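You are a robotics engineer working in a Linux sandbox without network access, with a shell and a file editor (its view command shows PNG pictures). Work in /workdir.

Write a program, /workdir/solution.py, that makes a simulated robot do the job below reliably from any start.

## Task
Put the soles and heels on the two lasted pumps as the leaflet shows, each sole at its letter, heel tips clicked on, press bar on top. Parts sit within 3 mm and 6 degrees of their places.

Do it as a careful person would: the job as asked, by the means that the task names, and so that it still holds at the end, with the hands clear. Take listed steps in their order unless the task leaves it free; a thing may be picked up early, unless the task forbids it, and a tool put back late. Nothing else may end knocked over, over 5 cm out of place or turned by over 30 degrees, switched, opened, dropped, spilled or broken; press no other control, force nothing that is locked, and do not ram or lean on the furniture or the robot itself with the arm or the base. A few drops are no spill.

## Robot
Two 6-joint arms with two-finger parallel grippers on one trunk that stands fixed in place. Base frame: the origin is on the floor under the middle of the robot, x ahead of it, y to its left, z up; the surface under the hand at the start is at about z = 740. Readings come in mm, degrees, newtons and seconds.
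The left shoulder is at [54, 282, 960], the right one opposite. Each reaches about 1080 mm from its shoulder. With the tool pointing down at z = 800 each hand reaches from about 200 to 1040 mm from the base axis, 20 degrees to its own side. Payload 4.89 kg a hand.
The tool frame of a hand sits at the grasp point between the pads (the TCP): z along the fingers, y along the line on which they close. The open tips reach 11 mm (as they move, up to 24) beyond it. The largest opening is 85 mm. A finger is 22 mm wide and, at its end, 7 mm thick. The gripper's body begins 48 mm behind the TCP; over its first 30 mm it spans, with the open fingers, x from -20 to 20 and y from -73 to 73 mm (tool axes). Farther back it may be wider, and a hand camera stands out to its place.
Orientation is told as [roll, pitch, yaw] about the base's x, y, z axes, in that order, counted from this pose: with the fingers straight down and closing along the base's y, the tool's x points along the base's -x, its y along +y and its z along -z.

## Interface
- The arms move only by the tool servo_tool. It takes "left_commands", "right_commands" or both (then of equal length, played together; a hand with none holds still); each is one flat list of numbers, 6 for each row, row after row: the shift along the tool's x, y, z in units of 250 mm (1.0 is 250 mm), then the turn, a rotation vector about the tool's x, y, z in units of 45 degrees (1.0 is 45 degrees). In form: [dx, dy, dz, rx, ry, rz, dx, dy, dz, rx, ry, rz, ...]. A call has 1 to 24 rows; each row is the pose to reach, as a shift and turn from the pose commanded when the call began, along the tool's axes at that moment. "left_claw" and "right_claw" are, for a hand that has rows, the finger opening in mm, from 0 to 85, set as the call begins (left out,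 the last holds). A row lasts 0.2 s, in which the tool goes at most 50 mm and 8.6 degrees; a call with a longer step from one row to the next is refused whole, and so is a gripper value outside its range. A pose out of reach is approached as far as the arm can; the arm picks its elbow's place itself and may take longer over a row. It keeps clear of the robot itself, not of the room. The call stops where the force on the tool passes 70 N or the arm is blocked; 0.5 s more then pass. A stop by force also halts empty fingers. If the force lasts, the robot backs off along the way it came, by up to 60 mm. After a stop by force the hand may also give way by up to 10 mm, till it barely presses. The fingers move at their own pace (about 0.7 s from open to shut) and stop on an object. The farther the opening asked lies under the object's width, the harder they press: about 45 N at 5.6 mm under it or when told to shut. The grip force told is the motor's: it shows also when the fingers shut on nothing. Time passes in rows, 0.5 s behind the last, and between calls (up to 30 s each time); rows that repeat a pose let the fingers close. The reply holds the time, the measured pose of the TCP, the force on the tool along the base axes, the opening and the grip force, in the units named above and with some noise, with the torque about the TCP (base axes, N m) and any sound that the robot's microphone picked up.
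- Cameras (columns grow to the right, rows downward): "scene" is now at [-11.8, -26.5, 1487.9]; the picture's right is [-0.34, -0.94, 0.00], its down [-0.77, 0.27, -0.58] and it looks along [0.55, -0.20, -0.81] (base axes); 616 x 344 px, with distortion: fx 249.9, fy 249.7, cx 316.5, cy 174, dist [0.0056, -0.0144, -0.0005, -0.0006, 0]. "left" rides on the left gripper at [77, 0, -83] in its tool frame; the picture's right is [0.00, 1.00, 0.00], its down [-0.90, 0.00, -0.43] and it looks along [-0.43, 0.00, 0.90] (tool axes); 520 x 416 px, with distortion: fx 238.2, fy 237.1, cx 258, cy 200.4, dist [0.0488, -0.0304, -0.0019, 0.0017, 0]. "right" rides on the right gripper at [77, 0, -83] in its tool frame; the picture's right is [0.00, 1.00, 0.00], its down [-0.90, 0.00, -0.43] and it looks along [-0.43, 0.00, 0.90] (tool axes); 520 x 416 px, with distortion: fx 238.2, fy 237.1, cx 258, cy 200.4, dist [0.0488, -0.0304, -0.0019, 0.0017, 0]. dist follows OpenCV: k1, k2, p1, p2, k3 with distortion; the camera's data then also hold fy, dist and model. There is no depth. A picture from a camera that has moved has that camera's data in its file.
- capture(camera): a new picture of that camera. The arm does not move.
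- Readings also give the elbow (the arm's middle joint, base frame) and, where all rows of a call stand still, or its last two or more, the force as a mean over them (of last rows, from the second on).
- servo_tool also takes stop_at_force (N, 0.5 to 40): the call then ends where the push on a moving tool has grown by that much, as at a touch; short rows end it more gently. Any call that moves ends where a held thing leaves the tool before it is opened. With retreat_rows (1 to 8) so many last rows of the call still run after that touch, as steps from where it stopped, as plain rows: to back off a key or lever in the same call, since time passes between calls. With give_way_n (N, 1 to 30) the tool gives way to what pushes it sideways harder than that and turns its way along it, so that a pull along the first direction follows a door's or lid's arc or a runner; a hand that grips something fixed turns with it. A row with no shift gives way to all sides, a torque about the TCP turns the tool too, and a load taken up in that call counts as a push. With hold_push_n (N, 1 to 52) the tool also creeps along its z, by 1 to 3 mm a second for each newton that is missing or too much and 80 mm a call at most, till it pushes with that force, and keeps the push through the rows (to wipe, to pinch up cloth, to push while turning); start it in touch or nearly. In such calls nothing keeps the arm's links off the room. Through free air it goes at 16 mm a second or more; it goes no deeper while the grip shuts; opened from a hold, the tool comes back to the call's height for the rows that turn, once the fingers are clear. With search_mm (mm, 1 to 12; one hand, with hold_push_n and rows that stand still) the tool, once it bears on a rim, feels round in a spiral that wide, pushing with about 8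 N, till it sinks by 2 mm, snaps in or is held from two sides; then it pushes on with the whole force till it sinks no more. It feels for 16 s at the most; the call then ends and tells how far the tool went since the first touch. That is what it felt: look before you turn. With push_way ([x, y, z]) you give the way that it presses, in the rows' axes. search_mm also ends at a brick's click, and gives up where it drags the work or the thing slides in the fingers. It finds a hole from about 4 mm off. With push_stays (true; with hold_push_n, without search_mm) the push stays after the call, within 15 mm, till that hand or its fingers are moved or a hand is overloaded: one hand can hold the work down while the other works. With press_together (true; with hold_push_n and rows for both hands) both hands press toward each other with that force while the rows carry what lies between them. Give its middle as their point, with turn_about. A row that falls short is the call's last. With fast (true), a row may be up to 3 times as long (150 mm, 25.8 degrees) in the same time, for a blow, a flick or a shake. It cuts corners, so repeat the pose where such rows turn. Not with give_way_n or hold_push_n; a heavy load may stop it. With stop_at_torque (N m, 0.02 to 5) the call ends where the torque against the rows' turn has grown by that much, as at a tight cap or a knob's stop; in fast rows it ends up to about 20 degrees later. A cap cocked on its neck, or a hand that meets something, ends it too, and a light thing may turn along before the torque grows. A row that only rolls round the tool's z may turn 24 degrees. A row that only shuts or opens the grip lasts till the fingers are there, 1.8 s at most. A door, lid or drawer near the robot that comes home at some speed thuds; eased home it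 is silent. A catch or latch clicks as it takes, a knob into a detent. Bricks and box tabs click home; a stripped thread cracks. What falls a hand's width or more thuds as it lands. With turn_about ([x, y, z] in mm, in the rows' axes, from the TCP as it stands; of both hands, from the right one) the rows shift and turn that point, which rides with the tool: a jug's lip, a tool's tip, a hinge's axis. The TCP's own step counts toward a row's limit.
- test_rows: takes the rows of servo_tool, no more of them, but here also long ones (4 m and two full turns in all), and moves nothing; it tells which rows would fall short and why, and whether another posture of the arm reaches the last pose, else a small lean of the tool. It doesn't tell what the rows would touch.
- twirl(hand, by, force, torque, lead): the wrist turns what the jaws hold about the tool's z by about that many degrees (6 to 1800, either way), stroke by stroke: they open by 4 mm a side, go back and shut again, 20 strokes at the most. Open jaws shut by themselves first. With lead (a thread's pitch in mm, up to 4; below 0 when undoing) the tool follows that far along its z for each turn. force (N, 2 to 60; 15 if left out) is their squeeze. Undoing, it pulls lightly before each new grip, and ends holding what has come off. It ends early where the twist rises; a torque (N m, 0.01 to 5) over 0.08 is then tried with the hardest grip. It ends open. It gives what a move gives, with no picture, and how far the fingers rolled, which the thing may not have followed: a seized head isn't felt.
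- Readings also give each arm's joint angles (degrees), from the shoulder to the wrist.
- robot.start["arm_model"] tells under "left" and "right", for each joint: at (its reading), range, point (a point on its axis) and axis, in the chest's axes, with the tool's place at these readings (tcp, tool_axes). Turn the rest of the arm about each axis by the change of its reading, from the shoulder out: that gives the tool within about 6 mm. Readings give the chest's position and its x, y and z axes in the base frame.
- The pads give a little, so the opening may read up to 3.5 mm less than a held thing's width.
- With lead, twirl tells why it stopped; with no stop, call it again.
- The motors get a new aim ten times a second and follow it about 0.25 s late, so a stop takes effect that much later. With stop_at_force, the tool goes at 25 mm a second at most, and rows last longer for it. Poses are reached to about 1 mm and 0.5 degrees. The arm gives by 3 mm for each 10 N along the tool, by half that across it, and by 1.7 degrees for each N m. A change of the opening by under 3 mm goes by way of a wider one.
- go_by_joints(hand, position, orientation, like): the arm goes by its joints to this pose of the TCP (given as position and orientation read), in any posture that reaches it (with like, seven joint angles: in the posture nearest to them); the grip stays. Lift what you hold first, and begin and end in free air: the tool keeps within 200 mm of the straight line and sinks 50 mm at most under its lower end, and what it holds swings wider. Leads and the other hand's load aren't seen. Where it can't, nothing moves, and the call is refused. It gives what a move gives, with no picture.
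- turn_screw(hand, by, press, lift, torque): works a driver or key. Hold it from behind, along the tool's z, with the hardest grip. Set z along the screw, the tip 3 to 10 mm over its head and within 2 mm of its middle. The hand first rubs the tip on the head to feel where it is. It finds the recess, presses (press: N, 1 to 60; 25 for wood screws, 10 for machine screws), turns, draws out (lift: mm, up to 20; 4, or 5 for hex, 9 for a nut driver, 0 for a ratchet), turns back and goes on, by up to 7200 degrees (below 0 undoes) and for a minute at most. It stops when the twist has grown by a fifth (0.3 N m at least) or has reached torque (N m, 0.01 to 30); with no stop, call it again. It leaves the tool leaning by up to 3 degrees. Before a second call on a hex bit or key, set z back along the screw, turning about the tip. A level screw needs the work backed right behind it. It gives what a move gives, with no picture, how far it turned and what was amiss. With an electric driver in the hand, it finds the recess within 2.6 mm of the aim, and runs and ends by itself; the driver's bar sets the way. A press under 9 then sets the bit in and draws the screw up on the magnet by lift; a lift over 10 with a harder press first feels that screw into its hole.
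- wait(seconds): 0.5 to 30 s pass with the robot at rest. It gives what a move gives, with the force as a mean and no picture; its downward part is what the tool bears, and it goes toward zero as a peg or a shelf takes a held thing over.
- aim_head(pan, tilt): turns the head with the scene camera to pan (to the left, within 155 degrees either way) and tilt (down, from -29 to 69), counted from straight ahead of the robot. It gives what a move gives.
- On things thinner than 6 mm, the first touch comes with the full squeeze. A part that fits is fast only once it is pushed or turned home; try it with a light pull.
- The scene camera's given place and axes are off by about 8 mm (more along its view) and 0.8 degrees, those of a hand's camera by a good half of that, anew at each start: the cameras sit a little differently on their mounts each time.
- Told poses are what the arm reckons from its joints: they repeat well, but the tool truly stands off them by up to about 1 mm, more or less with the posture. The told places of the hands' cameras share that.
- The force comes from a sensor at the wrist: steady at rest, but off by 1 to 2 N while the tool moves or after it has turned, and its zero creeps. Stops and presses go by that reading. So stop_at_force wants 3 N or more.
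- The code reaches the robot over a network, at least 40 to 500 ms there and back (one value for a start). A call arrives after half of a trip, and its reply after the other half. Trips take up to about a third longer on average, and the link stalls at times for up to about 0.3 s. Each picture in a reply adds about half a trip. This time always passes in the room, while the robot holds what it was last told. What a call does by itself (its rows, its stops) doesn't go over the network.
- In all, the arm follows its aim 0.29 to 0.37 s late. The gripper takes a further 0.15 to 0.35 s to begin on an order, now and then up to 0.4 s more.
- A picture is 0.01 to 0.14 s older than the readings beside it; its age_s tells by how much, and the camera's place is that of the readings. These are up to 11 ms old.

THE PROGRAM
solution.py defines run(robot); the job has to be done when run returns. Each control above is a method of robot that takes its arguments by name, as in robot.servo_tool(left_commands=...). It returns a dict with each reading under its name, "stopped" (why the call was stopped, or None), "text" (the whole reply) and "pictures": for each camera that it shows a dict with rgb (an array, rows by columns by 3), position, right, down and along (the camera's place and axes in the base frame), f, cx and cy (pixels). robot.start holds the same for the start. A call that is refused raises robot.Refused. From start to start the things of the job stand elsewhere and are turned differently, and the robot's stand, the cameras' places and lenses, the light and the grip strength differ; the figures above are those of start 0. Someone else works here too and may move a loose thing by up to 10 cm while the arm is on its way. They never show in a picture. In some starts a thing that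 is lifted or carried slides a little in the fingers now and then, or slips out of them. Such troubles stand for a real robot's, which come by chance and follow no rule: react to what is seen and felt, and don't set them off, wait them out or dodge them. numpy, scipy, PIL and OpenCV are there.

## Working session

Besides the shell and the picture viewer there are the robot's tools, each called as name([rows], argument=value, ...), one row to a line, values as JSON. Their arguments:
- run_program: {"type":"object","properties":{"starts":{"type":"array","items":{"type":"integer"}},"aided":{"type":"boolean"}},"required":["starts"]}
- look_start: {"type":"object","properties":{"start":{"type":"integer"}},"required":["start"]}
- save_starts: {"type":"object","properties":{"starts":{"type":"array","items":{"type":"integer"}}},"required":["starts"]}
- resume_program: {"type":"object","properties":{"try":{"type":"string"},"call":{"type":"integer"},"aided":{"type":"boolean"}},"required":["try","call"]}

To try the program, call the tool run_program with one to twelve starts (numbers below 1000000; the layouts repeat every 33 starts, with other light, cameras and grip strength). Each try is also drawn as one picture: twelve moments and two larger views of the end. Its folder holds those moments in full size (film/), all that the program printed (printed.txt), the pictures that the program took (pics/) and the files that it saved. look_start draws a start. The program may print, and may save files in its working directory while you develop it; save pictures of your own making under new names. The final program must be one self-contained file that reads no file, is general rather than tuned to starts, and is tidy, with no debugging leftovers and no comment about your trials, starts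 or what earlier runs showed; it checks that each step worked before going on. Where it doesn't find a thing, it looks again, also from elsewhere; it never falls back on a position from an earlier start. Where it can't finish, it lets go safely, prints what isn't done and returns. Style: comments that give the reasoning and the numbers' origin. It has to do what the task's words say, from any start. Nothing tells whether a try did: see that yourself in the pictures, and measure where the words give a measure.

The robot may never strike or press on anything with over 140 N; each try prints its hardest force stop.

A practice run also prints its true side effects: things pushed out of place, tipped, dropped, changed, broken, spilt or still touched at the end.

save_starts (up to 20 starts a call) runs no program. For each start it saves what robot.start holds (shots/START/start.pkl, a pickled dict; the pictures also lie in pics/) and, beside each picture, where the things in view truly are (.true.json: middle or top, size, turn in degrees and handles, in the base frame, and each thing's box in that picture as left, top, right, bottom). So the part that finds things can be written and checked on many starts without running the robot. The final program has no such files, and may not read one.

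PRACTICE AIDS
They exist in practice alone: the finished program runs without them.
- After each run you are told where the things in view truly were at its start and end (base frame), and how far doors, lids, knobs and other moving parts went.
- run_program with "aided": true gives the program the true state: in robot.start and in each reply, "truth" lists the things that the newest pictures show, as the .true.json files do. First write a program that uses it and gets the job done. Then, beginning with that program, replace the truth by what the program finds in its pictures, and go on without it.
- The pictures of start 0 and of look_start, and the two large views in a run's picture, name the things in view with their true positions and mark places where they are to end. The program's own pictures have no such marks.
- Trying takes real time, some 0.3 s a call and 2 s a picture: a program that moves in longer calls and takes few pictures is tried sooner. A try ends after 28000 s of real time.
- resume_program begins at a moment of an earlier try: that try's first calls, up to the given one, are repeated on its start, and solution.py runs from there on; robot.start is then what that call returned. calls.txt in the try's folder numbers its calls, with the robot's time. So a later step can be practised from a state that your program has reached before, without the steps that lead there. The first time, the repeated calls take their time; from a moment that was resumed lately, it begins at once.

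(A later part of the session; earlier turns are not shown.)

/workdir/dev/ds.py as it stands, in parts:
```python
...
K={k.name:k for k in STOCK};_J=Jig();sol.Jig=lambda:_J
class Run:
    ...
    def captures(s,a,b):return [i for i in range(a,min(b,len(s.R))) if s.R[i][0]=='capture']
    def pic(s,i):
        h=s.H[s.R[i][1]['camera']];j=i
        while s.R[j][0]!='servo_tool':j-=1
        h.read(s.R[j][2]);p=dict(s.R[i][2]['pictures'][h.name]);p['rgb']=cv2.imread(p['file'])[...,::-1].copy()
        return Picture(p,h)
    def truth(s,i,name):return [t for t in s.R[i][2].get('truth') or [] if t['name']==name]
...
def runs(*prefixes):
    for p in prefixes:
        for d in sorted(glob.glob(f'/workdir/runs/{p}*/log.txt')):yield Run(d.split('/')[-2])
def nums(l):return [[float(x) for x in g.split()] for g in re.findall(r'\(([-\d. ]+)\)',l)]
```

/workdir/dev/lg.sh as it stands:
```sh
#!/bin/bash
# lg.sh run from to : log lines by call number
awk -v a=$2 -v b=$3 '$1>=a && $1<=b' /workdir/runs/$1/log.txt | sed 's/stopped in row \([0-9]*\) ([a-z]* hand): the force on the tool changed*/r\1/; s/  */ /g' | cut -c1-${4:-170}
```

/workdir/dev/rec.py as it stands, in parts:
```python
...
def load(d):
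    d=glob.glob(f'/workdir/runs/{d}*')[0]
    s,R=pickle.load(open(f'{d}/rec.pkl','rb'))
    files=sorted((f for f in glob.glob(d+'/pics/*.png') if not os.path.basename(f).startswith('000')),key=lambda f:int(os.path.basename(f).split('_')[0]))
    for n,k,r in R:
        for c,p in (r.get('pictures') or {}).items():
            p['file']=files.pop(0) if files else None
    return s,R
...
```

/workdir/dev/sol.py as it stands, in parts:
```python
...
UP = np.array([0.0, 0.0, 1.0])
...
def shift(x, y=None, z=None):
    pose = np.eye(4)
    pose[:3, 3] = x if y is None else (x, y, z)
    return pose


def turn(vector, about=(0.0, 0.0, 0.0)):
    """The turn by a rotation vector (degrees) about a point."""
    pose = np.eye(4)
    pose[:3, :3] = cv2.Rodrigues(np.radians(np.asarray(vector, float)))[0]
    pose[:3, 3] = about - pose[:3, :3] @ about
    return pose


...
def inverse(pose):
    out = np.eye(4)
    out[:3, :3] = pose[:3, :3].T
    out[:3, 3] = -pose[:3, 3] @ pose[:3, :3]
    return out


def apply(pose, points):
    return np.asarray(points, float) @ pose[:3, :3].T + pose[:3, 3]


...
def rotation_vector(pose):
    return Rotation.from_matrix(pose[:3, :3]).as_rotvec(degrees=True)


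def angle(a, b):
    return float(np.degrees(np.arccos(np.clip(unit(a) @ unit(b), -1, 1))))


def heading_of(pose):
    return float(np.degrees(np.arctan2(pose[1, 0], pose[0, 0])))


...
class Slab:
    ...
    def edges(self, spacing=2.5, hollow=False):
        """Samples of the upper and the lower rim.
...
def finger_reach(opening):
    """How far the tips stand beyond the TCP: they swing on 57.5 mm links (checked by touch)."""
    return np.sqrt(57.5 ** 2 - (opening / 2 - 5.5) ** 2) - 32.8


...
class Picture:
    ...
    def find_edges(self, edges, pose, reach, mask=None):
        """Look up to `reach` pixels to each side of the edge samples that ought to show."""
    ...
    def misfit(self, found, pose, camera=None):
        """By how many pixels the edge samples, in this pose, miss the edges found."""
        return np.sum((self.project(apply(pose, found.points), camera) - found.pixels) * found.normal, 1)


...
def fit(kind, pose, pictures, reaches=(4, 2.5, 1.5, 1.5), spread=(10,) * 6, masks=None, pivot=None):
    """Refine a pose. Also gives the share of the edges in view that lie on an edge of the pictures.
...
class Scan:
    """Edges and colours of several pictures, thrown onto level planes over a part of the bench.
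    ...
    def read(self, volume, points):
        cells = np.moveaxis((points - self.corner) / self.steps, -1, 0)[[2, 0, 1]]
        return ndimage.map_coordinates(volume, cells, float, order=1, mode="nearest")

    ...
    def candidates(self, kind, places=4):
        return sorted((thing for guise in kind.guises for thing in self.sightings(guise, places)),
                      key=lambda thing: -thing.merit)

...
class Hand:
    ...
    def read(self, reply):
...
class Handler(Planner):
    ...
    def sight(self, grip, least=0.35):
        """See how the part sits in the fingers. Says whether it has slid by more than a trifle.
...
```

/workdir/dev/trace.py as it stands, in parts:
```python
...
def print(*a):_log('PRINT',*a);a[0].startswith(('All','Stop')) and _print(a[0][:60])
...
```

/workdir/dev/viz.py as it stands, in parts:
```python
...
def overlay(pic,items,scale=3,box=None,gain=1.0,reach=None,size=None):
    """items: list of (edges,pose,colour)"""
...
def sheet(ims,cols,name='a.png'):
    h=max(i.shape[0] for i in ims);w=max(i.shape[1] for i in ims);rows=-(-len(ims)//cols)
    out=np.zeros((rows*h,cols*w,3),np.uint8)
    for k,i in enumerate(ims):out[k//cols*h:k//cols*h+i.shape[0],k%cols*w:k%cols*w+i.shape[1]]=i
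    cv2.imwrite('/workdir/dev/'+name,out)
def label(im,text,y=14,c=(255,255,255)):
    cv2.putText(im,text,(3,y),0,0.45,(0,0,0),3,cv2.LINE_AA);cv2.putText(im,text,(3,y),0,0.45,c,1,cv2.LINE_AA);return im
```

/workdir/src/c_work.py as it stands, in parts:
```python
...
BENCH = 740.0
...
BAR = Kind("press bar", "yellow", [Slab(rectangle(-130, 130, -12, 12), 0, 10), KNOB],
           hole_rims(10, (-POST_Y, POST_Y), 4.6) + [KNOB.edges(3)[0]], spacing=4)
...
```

```bash
cd /workdir; dev/lg.sh 021_start130 385 409 | grep -v "stop_at"; echo;  dev/lg.sh 021_start130 585 655 150| grep -v "claw"
```

```text
385 close r grip pad 0.92(772 -31 756)h-0 t2 true(-0.9 -0.2 -0.2)y0 t0
385 pick r c3.2 tip(-0.0 -4.3 2.5) z(-0.00 -0.17 -0.98) x(-0.0 -1.0 0.2) w46/62 drop 2.0 out(0 0 8)
386 play r 1 claw 62 off(0.0 0.0 0.1) F(3.6 -3.7 1.5) w 61.9 
392 play r 1 claw 36 off(-0.1 0.0 0.0) F(-0.5 0.0 -0.4) w 46.3 
397 sight 0.57/25 (-0.2 1.1 1.8)(21.4 -0.4 0.4) SLID true(-0.1 -0.3 0.5)y-0 t7
399 sight 0.61/25 (0.1 0.5 2.1)(21.8 -0.4 0.3) SLID true(-0.5 0.6 -1.5)y0 t23
401 sight 0.71/1 (-0.3 0.3 -0.6)(0.3 0.7 1.0) true(-0.6 0.1 -1.2)y-1 t45
403 sight 0.79/1 (-0.2 0.1 -0.2)(0.0 0.4 0.5) true(0.1 0.3 -1.0)y-2 t45
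403 STRESS
406 play rise -0.53 -0.30 (0.1 -0.3 1.1)
408 sight 0.66/25 (-0.1 -2.5 3.4)(-0.0 0.1 0.2) SLID true(0.3 0.6 -3.4)y-1 t39
408 PRINT grip pad on pump L: the grip pad has slid too far in the fingers
408 LAY_DOWN
408 spot (500.0 -500.0 748.6)(0.0 0.0 140.0)

588 play r 10 stop_at_f=6 off(0.4 -0.3 0.4) F(-0.5 -0.4 -0.6) w 67.2 
589 play r 6 stop_at_f=6 off(0.0 -0.3 -0.4) F(0.3 0.8 0.3) w 67.2 
592 sight 0.66/1 (0.3 -0.0 0.6)(-0.7 0.0 0.2) true(-0.2 0.1 -0.4)y0 t0
596 sight 0.59/25 (1.0 -0.0 -4.0)(0.3 -24.2 -0.1) SLID true(2.2 0.3 1.2)y0 t2
598 sight 0.65/25 (-0.1 0.1 -0.3)(-0.5 -0.4 -0.1) true(3.1 -0.2 0.9)y-0 t26
600 sight 0.61/25 (-0.1 0.0 -0.1)(-0.3 -0.1 -0.1) true(3.0 0.3 0.8)y-0 t26
602 play r 10 stop_at_f=6 STOP r10 off(1.0 -0.7 5.2) F(3.3 -0.8 0.5) w 49.2 part(1.1 -0.4 35.1)(0.3 -0.2 -0.4)
603 play r 4 hold_push=7 search_mm=3 STOP stopped in row 4 (right hand): it sank and bears again, or i off(-0.4 0.1 -0.5) F(1.4 -0.5 1.0) w 49.2 part(
604 play r 23 stop_at_f=6 STOP r4 off(0.1 0.1 33.7) F(0.4 -0.5 0.7) w 49.2 part(1.1 0.0 34.8)(0.4 -0.8 -0.9)
607 sight 0.61/25 (-0.0 0.0 -0.0)(-0.0 0.0 0.0) true(2.6 -0.2 0.6)y-0 t26
609 play r 11 stop_at_f=6 STOP r10 off(1.1 -0.0 5.2) F(3.1 -0.3 0.3) w 49.2 part(1.1 0.0 35.2)(-0.3 0.1 -0.4)
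610 play r 4 hold_push=7 search_mm=3 off(0.5 -0.7 -0.4) F(-1.4 -0.8 8.5) w 49.2 part(1.2 -0.1 35.1)(0.6 1.2 -1.3)
611 play r 23 stop_at_f=6 STOP r4 off(-0.1 0.1 34.2) F(0.1 -0.5 0.8) w 49.2 part(1.2 0.0 35.1)(0.6 1.0 -1.3)
614 sight 0.66/25 (-0.0 0.0 -0.0)(-0.0 0.1 -0.1) true(3.0 -0.1 0.6)y-0 t27
616 play r 11 stop_at_f=6 STOP r10 off(1.1 -0.3 5.3) F(0.5 -0.6 0.5) w 49.2 part(1.0 -0.3 35.4)(0.3 0.1 0.3)
617 play r 4 hold_push=7 search_mm=3 STOP stopped in row 4 (right hand): it sank and bears again, or i off(-0.3 0.0 -0.4) F(1.0 -0.2 1.0) w 49.2 part(
618 play r 23 stop_at_f=6 STOP r4 off(0.1 0.0 34.0) F(0.2 0.3 1.1) w 49.2 part(1.0 -0.3 35.1)(0.7 -0.2 1.0)
619 PRINT heel block on pump R: the heel block doesn't go on
619 LAY_DOWN
619 spot (519.5 -520.2 741.5)(-0.0 -0.0 -160.0)
622 play r 6 stop_at_f=5 STOP r6 off(-0.1 -0.6 3.1) F(0.3 -0.3 0.3) w 49.2 part(0.2 0.7 9.2)(0.3 0.1 -0.1)
629 close r heel block 0.86(515 -522 748)h-159 t1 true(-0.6 0.2 -0.1)y0 t0
629 pick r c0.0 tip(8.0 0.0 1.5) z(0.00 0.00 -1.00) x(-1.0 0.0 0.0) w51/67 drop 0.0 out(0 0 8)
633 play r 10 stop_at_f=6 off(-0.6 -0.2 -0.3) F(0.6 0.2 -0.1) w 67.2 
634 play r 5 stop_at_f=6 off(0.8 0.3 -0.2) F(-0.3 -0.4 0.3) w 67.2 
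637 sight 0.78/6 (3.6 -0.1 -2.3)(0.1 -2.5 0.1) SLID true(1.6 1.1 2.2)y1 t0
640 sight 0.82/1 (-0.0 -0.0 -0.1)(0.1 0.0 0.1) true(-2.4 0.3 2.9)y-0 t1
642 sight 0.82/1 (-0.0 0.0 0.0)(-0.0 -0.1 0.1) true(-2.5 -0.2 3.1)y-0 t1
644 play r 10 stop_at_f=6 STOP r10 off(-0.0 0.3 4.3) F(0.7 -0.3 0.8) w 49.9 part(0.2 0.3 34.3)(-0.2 -0.4 -0.2)
645 play r 4 hold_push=7 search_mm=3 STOP stopped in row 4 (right hand): it sank and bears again, or i off(1.3 -1.2 -37.0) F(0.4 -0.2 1.4) w 49.9 part
646 play r 1 stop_at_f=6 off(0.0 -0.1 0.2) F(0.0 0.0 -0.1) w 49.9 part(1.7 -0.9 -2.8)(0.3 -0.9 -0.1)
653 inspect (-0.4 -0.8 0.9)(0.1 0.4 -0.0) 0.85 true(-1.1 -0.2 0.3)y0 t0
653 STEP heel trim on pump L 74
```

```bash
cd /workdir; cat > dev/sights.py <<'E'
"""sights.py prefixes : collect every sight() call of these runs -> runs/X/sights.pkl"""
import sys;sys.path.insert(0,'/workdir/dev')
from ds import *
def pose(t,r):return shift(t)@turn(r)
for r in runs(*sys.argv[1:]):
    out=[];kind=None;prev=0
    for l in r.log:
        w=l.split()
        if len(w)<2 or not w[0].isdigit():continue
        n=int(w[0])
        if w[1]=='close' and w[3]!='None':
            k=K[w[3]+' '+w[4]];c=nums(l)[0];C=r.captures(prev,n);last=(k,c,C,float(re.search(r'\)h(-?\d+)',l)[1]))
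        if w[1]=='pick':
            k,c,C,h=last;c=np.array(c);P=[r.pic(i) for i in C[-3:]]
            s=Scan(r.W,P,c-k.radius-40,c+k.radius+40,[k],BENCH if c[2]<800 else c[2]-20);F=[t for t in s.candidates(k,2) if np.linalg.norm(t.centre-c)<5 and abs((heading_of(t.pose)-h+180)%360-180)<5]
            kind=None
            if F:kind=k;e=dict(kind=k.name,lying=F[0].pose,width=float(re.search(r' w(\d+)',l)[1]),line=l,pics=[],tool=None,hand={'r':'right','l':'left'}[w[2]])
        if kind and w[1]=='play' and w[4]=='claw':
            if e['tool'] is None and float(w[5])<e['width']:
                h=r.H[e['hand']];h.read(r.R[n-1][2]);e['tool']=inverse(e['lying'])@h.pose;e['from']=n
            elif e['tool'] is not None:
                e['pics']=r.captures(e['from'],n);kind=None
                if e['pics']:out.append(e)
        prev=n
    pickle.dump(out,open(f'/workdir/runs/{r.d}/sights.pkl','wb'));print(r.d,len(out),flush=True)
E
(OMP_NUM_THREADS=1 timeout 570 python3 dev/sights.py 021_start130 021_start123 021_start125 021_start11 021_start121 021_start124 021_start129 > /tmp/s1 2>&1 &  OMP_NUM_THREADS=1 timeout 570 python3 dev/sights.py 017 019 020_start{103,105,107,110,114} > /tmp/s2 2>&1; wait); cat /tmp/s1 /tmp/s2 | tr '\n' ' '
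python3 - <<'E'
import sys;sys.path.insert(0,'/workdir/dev')
import rec
s,R=rec.load('021_start124')
for i in (702,703,704,722,723,724,762,763,764,765,766,768):
    r=R[i][2];print(i+1,R[i][0],r.get('t'),r.get('right_position'),r.get('right_wrist_force'),r.get('right_grip_width'),r.get('right_grasp_force'),r.get('heard'),(r.get('stopped') or '')[:40])
E
```

```text
021_start130 18 021_start123 18 021_start125 18 021_start117 17 021_start118 17 021_start121 17 021_start124 16 021_start129 18 017_start40 17 017_start45 17 017_start47 23 017_start53 18 017_start54 18 017_start65 19 019_start99 18 020_start103 16 020_start105 18 020_start107 18 020_start110 13 020_start114 17 703 servo_tool 1227.0 [388.6, -190.5, 765.8] [1.1, -0.3, 0.1] 24.1 28.5 None 
704 servo_tool 1229.2 [388.6, -190.5, 815.3] [0.4, -0.2, -1.1] 13.9 0.1 None 
705 servo_tool 1230.0 [388.6, -190.5, 815.2] [0.6, -0.3, -0.6] 13.9 0.0 None stopped in row 1 (right hand): the held 
723 servo_tool 1259.6 [390.6, -190.6, 765.4] [1.6, -1.0, 0.1] 24.1 28.8 None 
724 servo_tool 1261.8 [390.5, -190.8, 815.1] [0.4, 0.0, -0.5] 13.9 0.1 None 
725 servo_tool 1262.6 [390.5, -190.7, 815.0] [0.5, 0.3, -1.1] 13.9 0.1 None stopped in row 1 (right hand): the held 
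763 servo_tool 1330.0 [394.8, -189.9, 768.4] [-0.1, 0.3, 0.8] 24.1 28.0 None 
764 servo_tool 1332.2 [393.9, -190.5, 818.3] [-0.7, 0.5, -5.6] 24.1 28.2 None 
765 capture None None None None None None 
766 servo_tool 1336.1 [750.1, -271.6, 963.0] [-0.6, -1.2, -4.1] 24.1 27.8 None 
767 servo_tool 1337.3 [749.3, -270.5, 963.6] [0.4, -0.2, -4.8] 24.1 27.7 None 
769 servo_tool 1338.8 [749.6, -270.2, 942.7] [0.3, -0.8, -4.1] 24.1 27.8 None 
```

```bash
cd /workdir; cat > dev/y3.py <<'E'
from ds import *
ims=[]
for d,fr in (('021_start130',392),('021_start130',590),('021_start123',275),('021_start125',289)):
    r=Run(d)
    for e in pickle.load(open(f'/workdir/runs/{d}/sights.pkl','rb')):
        if abs(e['from']-fr)<3:
            k=K[e['kind']]
            for i in e['pics'][:2]:
                p=r.pic(i);T=p.tool@inverse(e['tool']);F,sh=fit(k,T,[p],(6,4,2.5,1.5,1.5),(0.35,0.35,0.8,2,2,2),pivot=apply(e['tool'],UP*finger_reach(e['width'])))
                ims.append(label(overlay(p,[(k.edges[::3],T,(0,255,0))],size=(400,400),box=None if k.radius<60 else (0,0,520,416)),f'{d} {i+1} {sh:.2f}'))
sheet(ims,4)
E
OMP_NUM_THREADS=1 timeout 500 python3 dev/y3.py
```

```text
(no output)
```

View /workdir/dev/a.png

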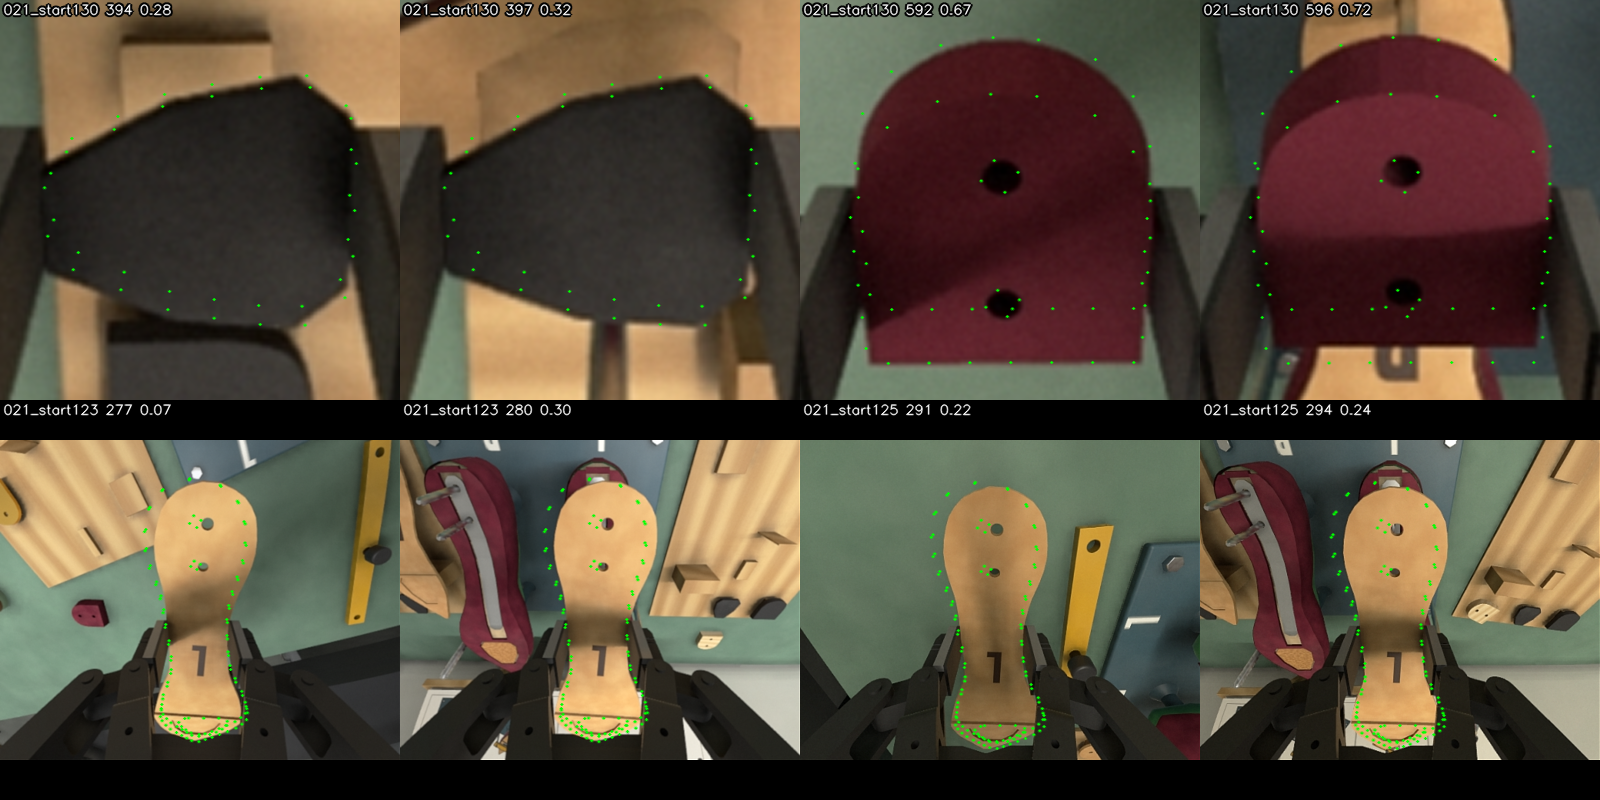

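```bash
cd /workdir; cat > dev/y4.py <<'E'
from ds import *
def true_of(r,i,k,T):
    c=apply(T,k.centre+([0,0,12.5] if k is BAR else 0));ts=r.truth(i,k.name)
    if not ts:return None
    t=min(ts,key=lambda t:np.linalg.norm(t['centre']-c))
    if np.linalg.norm(t['centre']-c)>25:return None
    y=(t['yaw']+(0 if k is BAR else 90)-heading_of(T)+180)%360-180
    if k is BAR:y=(y+90)%180-90
    return t['centre']-c,y,t['tilt']-angle(T[:3,2],UP)
def data(part=slice(None)):
    for f in sorted(glob.glob('/workdir/runs/*/sights.pkl'))[part]:
        r=Run(f.split('/')[-2])
        for e in pickle.load(open(f,'rb')):
            P=[(i,r.pic(i)) for i in e['pics'] if r.R[i][1]['camera']==e['hand']]
            P=[(i,p) for i,p in P if p.opening>e['width']-5]
            if P:yield r,e,K[e['kind']],P
if __name__=='__main__':
  n=0
  for r,e,k,P in data():
    last=np.zeros(5);n+=1
    for j,(i,p) in enumerate(P):
        t=true_of(r,i,k,p.tool@inverse(e['tool']))
        if t:
            v=np.r_[t[0]@p.tool[:3,:3],t[1:]]
            if np.linalg.norm((v-last)[:3])>2.1 or np.abs(v-last)[3:].max()>3.2:print(r.d[-3:],i+1,j,k.name,'tool',v[:3].round(1),'yaw %.0f tilt %.0f'%t[1:],'w',p.opening-e['width']<-2);last=v
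  print(n)
E
OMP_NUM_THREADS=1 timeout 500 python3 dev/y4.py
```

```text
t40 479 0 heel tip tool [-0.  -0.7 -1.2] yaw 0 tilt -3 w False
t45 89 0 steel shank tool [ 0.5 -2.1 -5.9] yaw -3 tilt -28 w False
t45 210 1 right outsole tool [-1.2  1.7  0.9] yaw 2 tilt -1 w False
t45 237 0 grip pad tool [-0.1  0.3 -2.2] yaw -0 tilt 1 w False
t45 239 1 grip pad tool [ 0.5  0.1 -0.1] yaw -0 tilt -1 w False
t45 263 0 grip pad tool [-0.3 -0.3 -2.1] yaw 0 tilt -0 w False
t47 64 0 steel shank tool [-0.5 -0.2  0.1] yaw 177 tilt -1 w False
t47 82 0 steel shank tool [-0.5 -0.7  1.1] yaw -6 tilt 3 w False
t47 265 0 left outsole tool [-2.4 -1.   0.8] yaw 0 tilt -1 w False
t47 287 2 left outsole tool [ 0.4  0.1 -2.3] yaw 0 tilt -2 w False
t47 339 1 grip pad tool [-0.3 -0.2 -2.1] yaw -0 tilt -2 w False
t47 551 0 heel tip tool [ 0.7  1.  -2.2] yaw -0 tilt 2 w False
t47 553 1 heel tip tool [ 1.1  0.7 -2.2] yaw -0 tilt -1 w False
t47 662 1 press bar tool [-0.   0.8  2.1] yaw -0 tilt -0 w False
t47 673 4 press bar tool [-2.3  0.4  2.6] yaw -0 tilt 6 w False
t47 675 5 press bar tool [-2.7  0.6  3.2] yaw -0 tilt -4 w False
t47 710 0 press bar tool [ 0.1  0.8 -0.4] yaw 0 tilt -5 w False
t53 136 0 left outsole tool [0.  0.2 0.3] yaw -8 tilt -0 w False
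t53 259 2 grip pad tool [-1.1  1.  -1.2] yaw -1 tilt -3 w False
t54 103 0 steel shank tool [-1.8 -0.1 -4.9] yaw 18 tilt -26 w False
t54 121 0 steel shank tool [ 0.4 -0.1 -0.6] yaw 6 tilt -1 w False
t54 286 0 grip pad tool [-1.   0.9 -1.8] yaw 0 tilt 1 w False
t54 312 0 grip pad tool [-1.4  1.4 -1. ] yaw 0 tilt -0 w False
t54 316 2 grip pad tool [-1.2  1.4 -1. ] yaw -1 tilt -4 w False
t65 62 0 steel shank tool [-2.2 -1.3 -5.5] yaw -24 tilt -27 w False
t65 174 0 cork filler tool [ 0.5 -0.9 -0.4] yaw 180 tilt 163 w False
t65 243 0 cork filler tool [-0.4 -0.3 -0.1] yaw 180 tilt 178 w False
t65 245 1 cork filler tool [-0.3  0.1 -1.3] yaw -180 tilt 179 w False
t65 247 2 cork filler tool [-0.3 -0.6 -0.7] yaw 180 tilt 179 w False
t65 347 0 grip pad tool [ 0.5  1.  -2.3] yaw 0 tilt -1 w False
t65 578 0 heel tip tool [ 0.5  0.7 -2.3] yaw 1 tilt 2 w False
t65 627 0 press bar tool [ 0.1 -0.4 -2.2] yaw 0 tilt -0 w False
103 308 0 grip pad tool [-0.1  0.4 -2.8] yaw -0 tilt 2 w False
103 657 0 heel tip tool [ 0.6 -0.4 -0.8] yaw 0 tilt -11 w False
105 91 2 steel shank tool [-0.6  0.2  2.5] yaw -1 tilt 3 w False
105 523 1 heel block tool [ 1.  -0.3  3.3] yaw 0 tilt 2 w False
105 525 2 heel block tool [ 0.1 -0.4  2.7] yaw 1 tilt -2 w False
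107 361 0 grip pad tool [ 0.7 -0.6 -3.1] yaw 0 tilt 3 w False
107 760 2 press bar tool [-0.5 -1.7 -1.3] yaw -0 tilt 0 w False
114 269 0 grip pad tool [ 1.3 -0.4 -2. ] yaw -0 tilt 1 w False
114 512 0 heel tip tool [-1.5  0.2  0.6] yaw 1 tilt -9 w False
117 164 0 cork filler tool [-0.5  1.  -1.4] yaw 0 tilt -4 w False
117 167 1 cork filler tool [-0.3  1.3 -2. ] yaw -0 tilt -1 w False
117 525 0 grip pad tool [-0.2 -0.6 -2.2] yaw 0 tilt -1 w False
117 528 1 grip pad tool [-0.  -0.  -2.1] yaw 0 tilt -4 w False
117 624 1 heel trim tool [-0.2 -0.1  1.2] yaw -1 tilt 4 w False
117 626 2 heel trim tool [ 0.4 -0.4  0.7] yaw -0 tilt 1 w False
117 629 3 heel trim tool [ 0.5 -0.1  0.9] yaw -1 tilt -4 w False
118 341 2 grip pad tool [ 0.3  0.  -2.1] yaw -0 tilt -1 w False
118 636 0 heel lift tool [-1.5  0.4  1.7] yaw 1 tilt -1 w False
121 592 1 heel tip tool [ 0.5  0.3 -2.2] yaw -0 tilt -0 w False
123 277 0 left outsole tool [-1.3 -2.1 -0.1] yaw -4 tilt -0 w False
123 454 2 grip pad tool [-0.1  0.2 -2.1] yaw -0 tilt -0 w False
124 69 2 steel shank tool [-1.2  0.2  3.7] yaw -0 tilt 4 w False
124 432 0 grip pad tool [-0.9 -0.4 -2.4] yaw 0 tilt -0 w False
124 627 1 heel lift tool [-2.9  0.3  3.8] yaw -1 tilt 1 w False
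125 291 0 left outsole tool [-1.3 -0.6 -0.2] yaw -4 tilt 0 w False
125 312 0 left outsole tool [-1.  -1.2  0.4] yaw -3 tilt 0 w False
125 375 2 grip pad tool [ 0.6  0.  -2.4] yaw 0 tilt -1 w False
125 408 0 grip pad tool [ 0.2 -0.5 -3.3] yaw 1 tilt 2 w False
129 68 1 steel shank tool [ 0.7 -0.4  2. ] yaw -1 tilt -0 w False
129 360 1 grip pad tool [ 0.3 -0.8 -0.9] yaw -1 tilt 4 w False
129 362 2 grip pad tool [ 0.2 -0.3 -0.5] yaw -0 tilt -2 w False
129 525 3 heel block tool [ 0.3 -1.   1.8] yaw -0 tilt -0 w False
130 362 0 right outsole tool [-1.8  2.  -0.5] yaw 5 tilt -0 w False
130 372 4 right outsole tool [-1.3  1.9  1.7] yaw 3 tilt -2 w False
130 397 1 grip pad tool [ 0.7  0.  -1.9] yaw -0 tilt 6 w False
130 399 2 grip pad tool [ 0.4  0.4 -2. ] yaw 1 tilt 1 w False
130 408 5 grip pad tool [ 0.7  0.5 -2.8] yaw -1 tilt -5 w False
130 426 0 grip pad tool [-0.6 -0.6 -2.1] yaw -0 tilt -2 w False
130 470 1 grip pad tool [-0.4 -0.2 -2.6] yaw -0 tilt 2 w False
130 596 1 heel block tool [-0.1  0.5  3.5] yaw -0 tilt 1 w False
351
```

```bash
cd /workdir; cat > dev/y5.py <<'E'
from y4 import *
import time
def score(k,T,p):
    f=p.find_edges(k.edges,T,1.5);on=f.clear*(np.abs(p.misfit(f,T))<1.2);cr=f.outward==0
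    return (f.trust*on).sum()/max((f.trust*np.where(cr,0.25+0.75*on,1)).sum(),1)
out=[]
for r,e,k,P in data(slice(int(sys.argv[1]),None,2)):
    if 'drop None' in e['line']:continue
    tips=UP*finger_reach(e['width'])
    for j,(i,p) in enumerate(P):
        T0=p.tool@inverse(e['tool']);H=[]
        if not true_of(r,i,k,T0):continue
        for sink,yaw,pitch,slide in [(0,0,0,0),(3.5,0,0,0),(-3,0,0,0),(7,0,0,0),(0,4,0,0),(0,-4,0,0)]+[(s,0,a,0) for a in(-10,10,-22,22) for s in(0,3.5,-3)]+[(0,0,0,x) for x in(-4,4)]:
            G=shift(-sink*UP)@p.tool@shift(slide,0,0)@turn([0,pitch,yaw],tips)@inverse(e['tool'])
            T,sh=fit(k,G,[p],(8,5,2.5,1.5,1.5),(0.35,0.35,2,2,2,2),pivot=apply(e['tool'],tips))
            t=true_of(r,i,k,T) or (np.full(3,25),0,0)
            M=shift(-tips)@inverse(p.tool)@T@e['tool']@shift(tips)
            H.append(np.r_[sh,score(k,T,p),t[0],t[1:],M[:3,3],rotation_vector(M)])
        out.append((r.d,i+1,j,k.name,np.array(H)))
pickle.dump(out,open(f'/tmp/h{sys.argv[1]}.pkl','wb'))
E
(OMP_NUM_THREADS=1 timeout 570 python3 dev/y5.py 0 &  OMP_NUM_THREADS=1 timeout 570 python3 dev/y5.py 1; wait); cat > dev/y6.py <<'E'
import pickle,numpy as np
np.set_printoptions(precision=2,suppress=True,linewidth=170)
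D=sum((pickle.load(open(f'/tmp/h{i}.pkl','rb')) for i in(0,1)),[]);D=[d for d in D if abs(d[4][0,5])<100];print(len(D))
def bad(h):return np.hypot(h[...,2],h[...,3])>1.9 or abs(h[4])>2.5 or abs(h[5])>2.5 or abs(h[6])>6
for col in(0,1):
  for name,pen in(('first',[0]+[9]*19),('near',[0]+[.03]*5+[9]*14),('all .12',[0]+[.03]*5+[.12]*14),('all .2',[0]+[.03]*5+[.2]*14)):
    C=[d[4][np.argmax(d[4][:,col]-pen)] for d in D];B=np.array([bad(h) for h in C]);S=np.array([h[col] for h in C])
    print(col,name,B.sum(),'good score pct',np.percentile(S[~B],[0,1,5,50]),'bad',np.sort(S[B])[::-1][:14])
pen=[0]+[.03]*5+[.12]*14
for d in D:
    k=np.argmax(d[4][:,1]-pen);h=d[4][k]
    if bad(h) or h[1]<0.6:print(d[0][-3:],*d[1:4],k,h[:2],h[2:7].round(1),h[7:].round(1))
E
python3 dev/y6.py
```

```text
1176
0 first 21 good score pct [0.3  0.59 0.68 0.88] bad [0.98 0.85 0.83 0.73 0.72 0.72 0.7  0.65 0.62 0.62 0.61 0.6  0.57 0.55]
0 near 41 good score pct [0.49 0.65 0.69 0.89] bad [0.98 0.95 0.93 0.92 0.91 0.91 0.88 0.87 0.86 0.85 0.83 0.81 0.81 0.78]
0 all .12 43 good score pct [0.49 0.66 0.69 0.89] bad [0.98 0.95 0.93 0.92 0.91 0.91 0.89 0.88 0.88 0.87 0.86 0.86 0.85 0.83]
0 all .2 38 good score pct [0.49 0.65 0.69 0.89] bad [0.98 0.95 0.93 0.92 0.91 0.91 0.88 0.87 0.86 0.85 0.83 0.81 0.81 0.78]
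1 first 21 good score pct [0.31 0.67 0.76 0.93] bad [0.98 0.94 0.91 0.81 0.79 0.74 0.74 0.72 0.72 0.72 0.7  0.69 0.64 0.63]
1 near 37 good score pct [0.6  0.74 0.77 0.94] bad [0.98 0.96 0.95 0.94 0.94 0.91 0.88 0.88 0.88 0.87 0.87 0.86 0.82 0.81]
1 all .12 40 good score pct [0.6  0.74 0.77 0.94] bad [0.98 0.96 0.95 0.94 0.94 0.92 0.91 0.91 0.9  0.89 0.88 0.88 0.88 0.88]
1 all .2 34 good score pct [0.6  0.74 0.77 0.94] bad [0.98 0.96 0.95 0.94 0.94 0.91 0.88 0.88 0.88 0.87 0.87 0.86 0.82 0.81]
t47 245 2 cork filler 4 [0.93 0.96] [ 0.1  0.8 -0.3  3.1  0.7] [-0.   0.  -0.5  0.8  0.6  2.7]
t47 265 0 left outsole 4 [0.63 0.69] [-1.5  0.1 -2.4  3.4 -0. ] [-0.7 -0.1 -1.5  0.1  0.1  3.4]
t54 316 2 grip pad 4 [0.64 0.75] [-1.   0.9 -0.9  3.2 -2.3] [-0.5 -0.  -2.1 -0.5 -1.9  3.8]
105 520 0 heel block 3 [0.74 0.88] [ 0.3 -1.7  2.6  0.7  0.7] [-1.8 -0.   2.3  0.9 -1.7  0. ]
105 555 0 heel block 18 [0.78 0.91] [ 1.8 -3.1  3.7  0.2 -1.1] [-3.1  0.   4.4 -0.7 -0.3  0.5]
105 558 1 heel block 18 [0.79 0.88] [-4.  -0.5  3.8  0.7  0. ] [-3.   0.1  4.5 -0.8 -0.3  0.6]
124 69 2 steel shank 2 [0.78 0.81] [ 1.4  0.1 -6.6 -0.1  4.5] [ 0.1  0.1 -2.7  0.3 -0.4  0.2]
124 72 3 steel shank 2 [0.81 0.86] [ 1.7  0.4 -6.4 -0.   2.9] [ 0.   0.2 -2.6  0.5 -0.4  0.2]
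124 398 2 grip pad 8 [0.71 0.92] [-0.7  0.1  2.3 -0.2 -7.9] [-0.5  0.1  1.4 -0.4 -9.3 -0.2]
129 328 0 right outsole 2 [0.72 0.82] [-1.   0.9 -3.8  0.2  2.1] [ 0.9  0.3 -1.5 -1.2 -1.6  0.3]
129 331 1 right outsole 2 [0.88 0.94] [ 0.7  0.9 -2.8  0.1 -0.4] [ 0.4  0.3 -1.4 -1.6 -1.  -0. ]
129 357 0 grip pad 5 [0.65 0.7 ] [ 0.8  0.1 -1.8 -2.9  0.7] [-0.1 -0.  -1.9 -1.2  0.9 -2.8]
t45 157 0 cork filler 4 [0.82 0.88] [-0.1  0.5  0.1  3.1 -1.5] [-0.  -0.1 -0.8  2.   0.5  2.7]
t53 257 1 grip pad 18 [0.77 0.88] [-0.9 -2.9  4.3  0.2 -2.3] [-4.2  0.1  3.7 -1.1  0.1  0.6]
t53 323 2 grip pad 4 [0.67 0.77] [-0.5  1.4 -1.2  3.  -1.6] [-0.4  0.1 -1.7 -0.6  0.5  3.5]
103 308 0 grip pad 0 [0.49 0.6 ] [-0.4 -0.1  0.3  0.8  2.5] [-0.2  0.  -2.6 -0.9  0.5  1.3]
103 313 2 grip pad 8 [0.68 0.79] [-0.5 -0.9  2.8  0.9 -5.2] [-0.3  0.  -0.4 -1.4 -9.7  1.3]
103 315 3 grip pad 8 [0.74 0.79] [-0.4  0.8  3.1  0.7  8.2] [ 0.2 -0.  -0.8 -1.5 -9.8  1.5]
103 628 0 heel lift 5 [0.58 0.7 ] [ 0.3 -0.2  1.3 -3.3  0.7] [-0.1  0.2 -0.1 -1.6  0.1 -2.3]
103 657 0 heel tip 12 [0.65 0.71] [ -0.3  -0.5   5.4   3.1 -24.1] [ -0.4  -0.3   0.9  -1.8 -22.7   2.3]
103 660 1 heel tip 12 [0.59 0.71] [  0.   -1.    5.7   2.8 -24.3] [ -0.4  -0.3   1.   -1.8 -22.7   2.2]
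103 662 2 heel tip 12 [0.67 0.79] [  0.4  -0.8   6.    3.3 -24. ] [ -0.4  -0.3   1.   -1.7 -22.9   2.1]
114 177 0 cork filler 0 [0.98 0.98] [ 0.9 -1.8  0.9 -0.5  0.6] [ 0.  -0.   0.4  1.   0.3 -0.7]
114 369 0 heel block 18 [0.81 0.89] [ 3.4  0.7  3.4 -0.4 -1.9] [-3.1 -0.3  4.1 -1.5 -1.7 -0.9]
114 375 2 heel block 18 [0.81 0.9 ] [-3.7 -0.7  2.8 -1.2 -1. ] [-3.  -0.3  4.1 -1.6 -1.7 -0.9]
125 160 0 cork filler 4 [0.71 0.8 ] [-0.3  0.4  0.5  3.1 -0.8] [ 0.   0.   0.8  1.1 -0.1  2.7]
125 291 0 left outsole 4 [0.46 0.54] [ 2.3 -0.6 -2.   0.5  1.3] [-0.7  0.1 -1.4 -1.7 -1.3  5. ]
125 294 1 left outsole 4 [0.47 0.6 ] [ 2.2  2.2 -2.1  0.4 -1.8] [-0.7  0.1 -1.5 -1.4 -1.2  5.1]
125 411 1 grip pad 0 [0.83 0.91] [ 0.1 -0.6  0.8 -3.   3.3] [-0.1  0.1 -2.5  3.   0.2 -2.5]
125 413 2 grip pad 0 [0.73 0.81] [ 0.1 -0.6  0.4 -3.3  2.7] [-0.1  0.1 -2.4  2.9  0.  -2.8]
130 114 3 steel shank 2 [0.8  0.95] [-0.5  0.3 -2.5 -0.2 -1. ] [ 0.1  0.1 -0.4  0.4 -1.2  0.3]
130 362 0 right outsole 0 [0.85 0.94] [-1.   0.7 -1.5  3.8  0.8] [-1.   0.4 -1.6 -1.1 -0.4 -0.6]
130 365 1 right outsole 0 [0.6  0.72] [ 1.1  0.4 -2.9  0.5  0.3] [-0.8  0.2 -2.  -1.4  0.2 -2.1]
130 367 2 right outsole 2 [0.63 0.74] [ 1.3  0.3 -3.9  0.2 -2.4] [-1.2  0.2 -3.1 -1.3 -0.6 -2. ]
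130 369 3 right outsole 2 [0.63 0.78] [ 1.3  0.5 -4.3  0.2 -2.6] [-1.2  0.1 -3.2 -1.5 -0.5 -2. ]
130 372 4 right outsole 2 [0.66 0.76] [ 1.4  0.5 -4.6  0.1 -2.3] [-1.1  0.1 -3.  -1.4 -0.3 -2.1]
130 401 3 grip pad 3 [0.51 0.87] [-0.6  2.   8.6 -1.7  0.9] [-5.7 -0.1  4.5  2.   0.6 -1.4]
130 403 4 grip pad 11 [0.7  0.82] [-0.1 -0.7 -3.5 -2.  -6.9] [ 2.3  0.1 -5.7  1.6  8.3 -1.8]
130 408 5 grip pad 3 [0.72 0.81] [-0.5  1.   8.4 -2.8 -5. ] [-5.5  0.   3.   1.8  0.1 -1. ]
130 600 3 heel block 3 [0.77 0.88] [-1.2  0.5  3.9 -0.4  1.7] [-2.8  0.   6.3  0.3  0.4  0.4]
130 607 4 heel block 3 [0.78 0.87] [-1.6 -0.1  3.8 -0.5  1.6] [-2.8 -0.   6.3  0.3  0.4  0.4]
```

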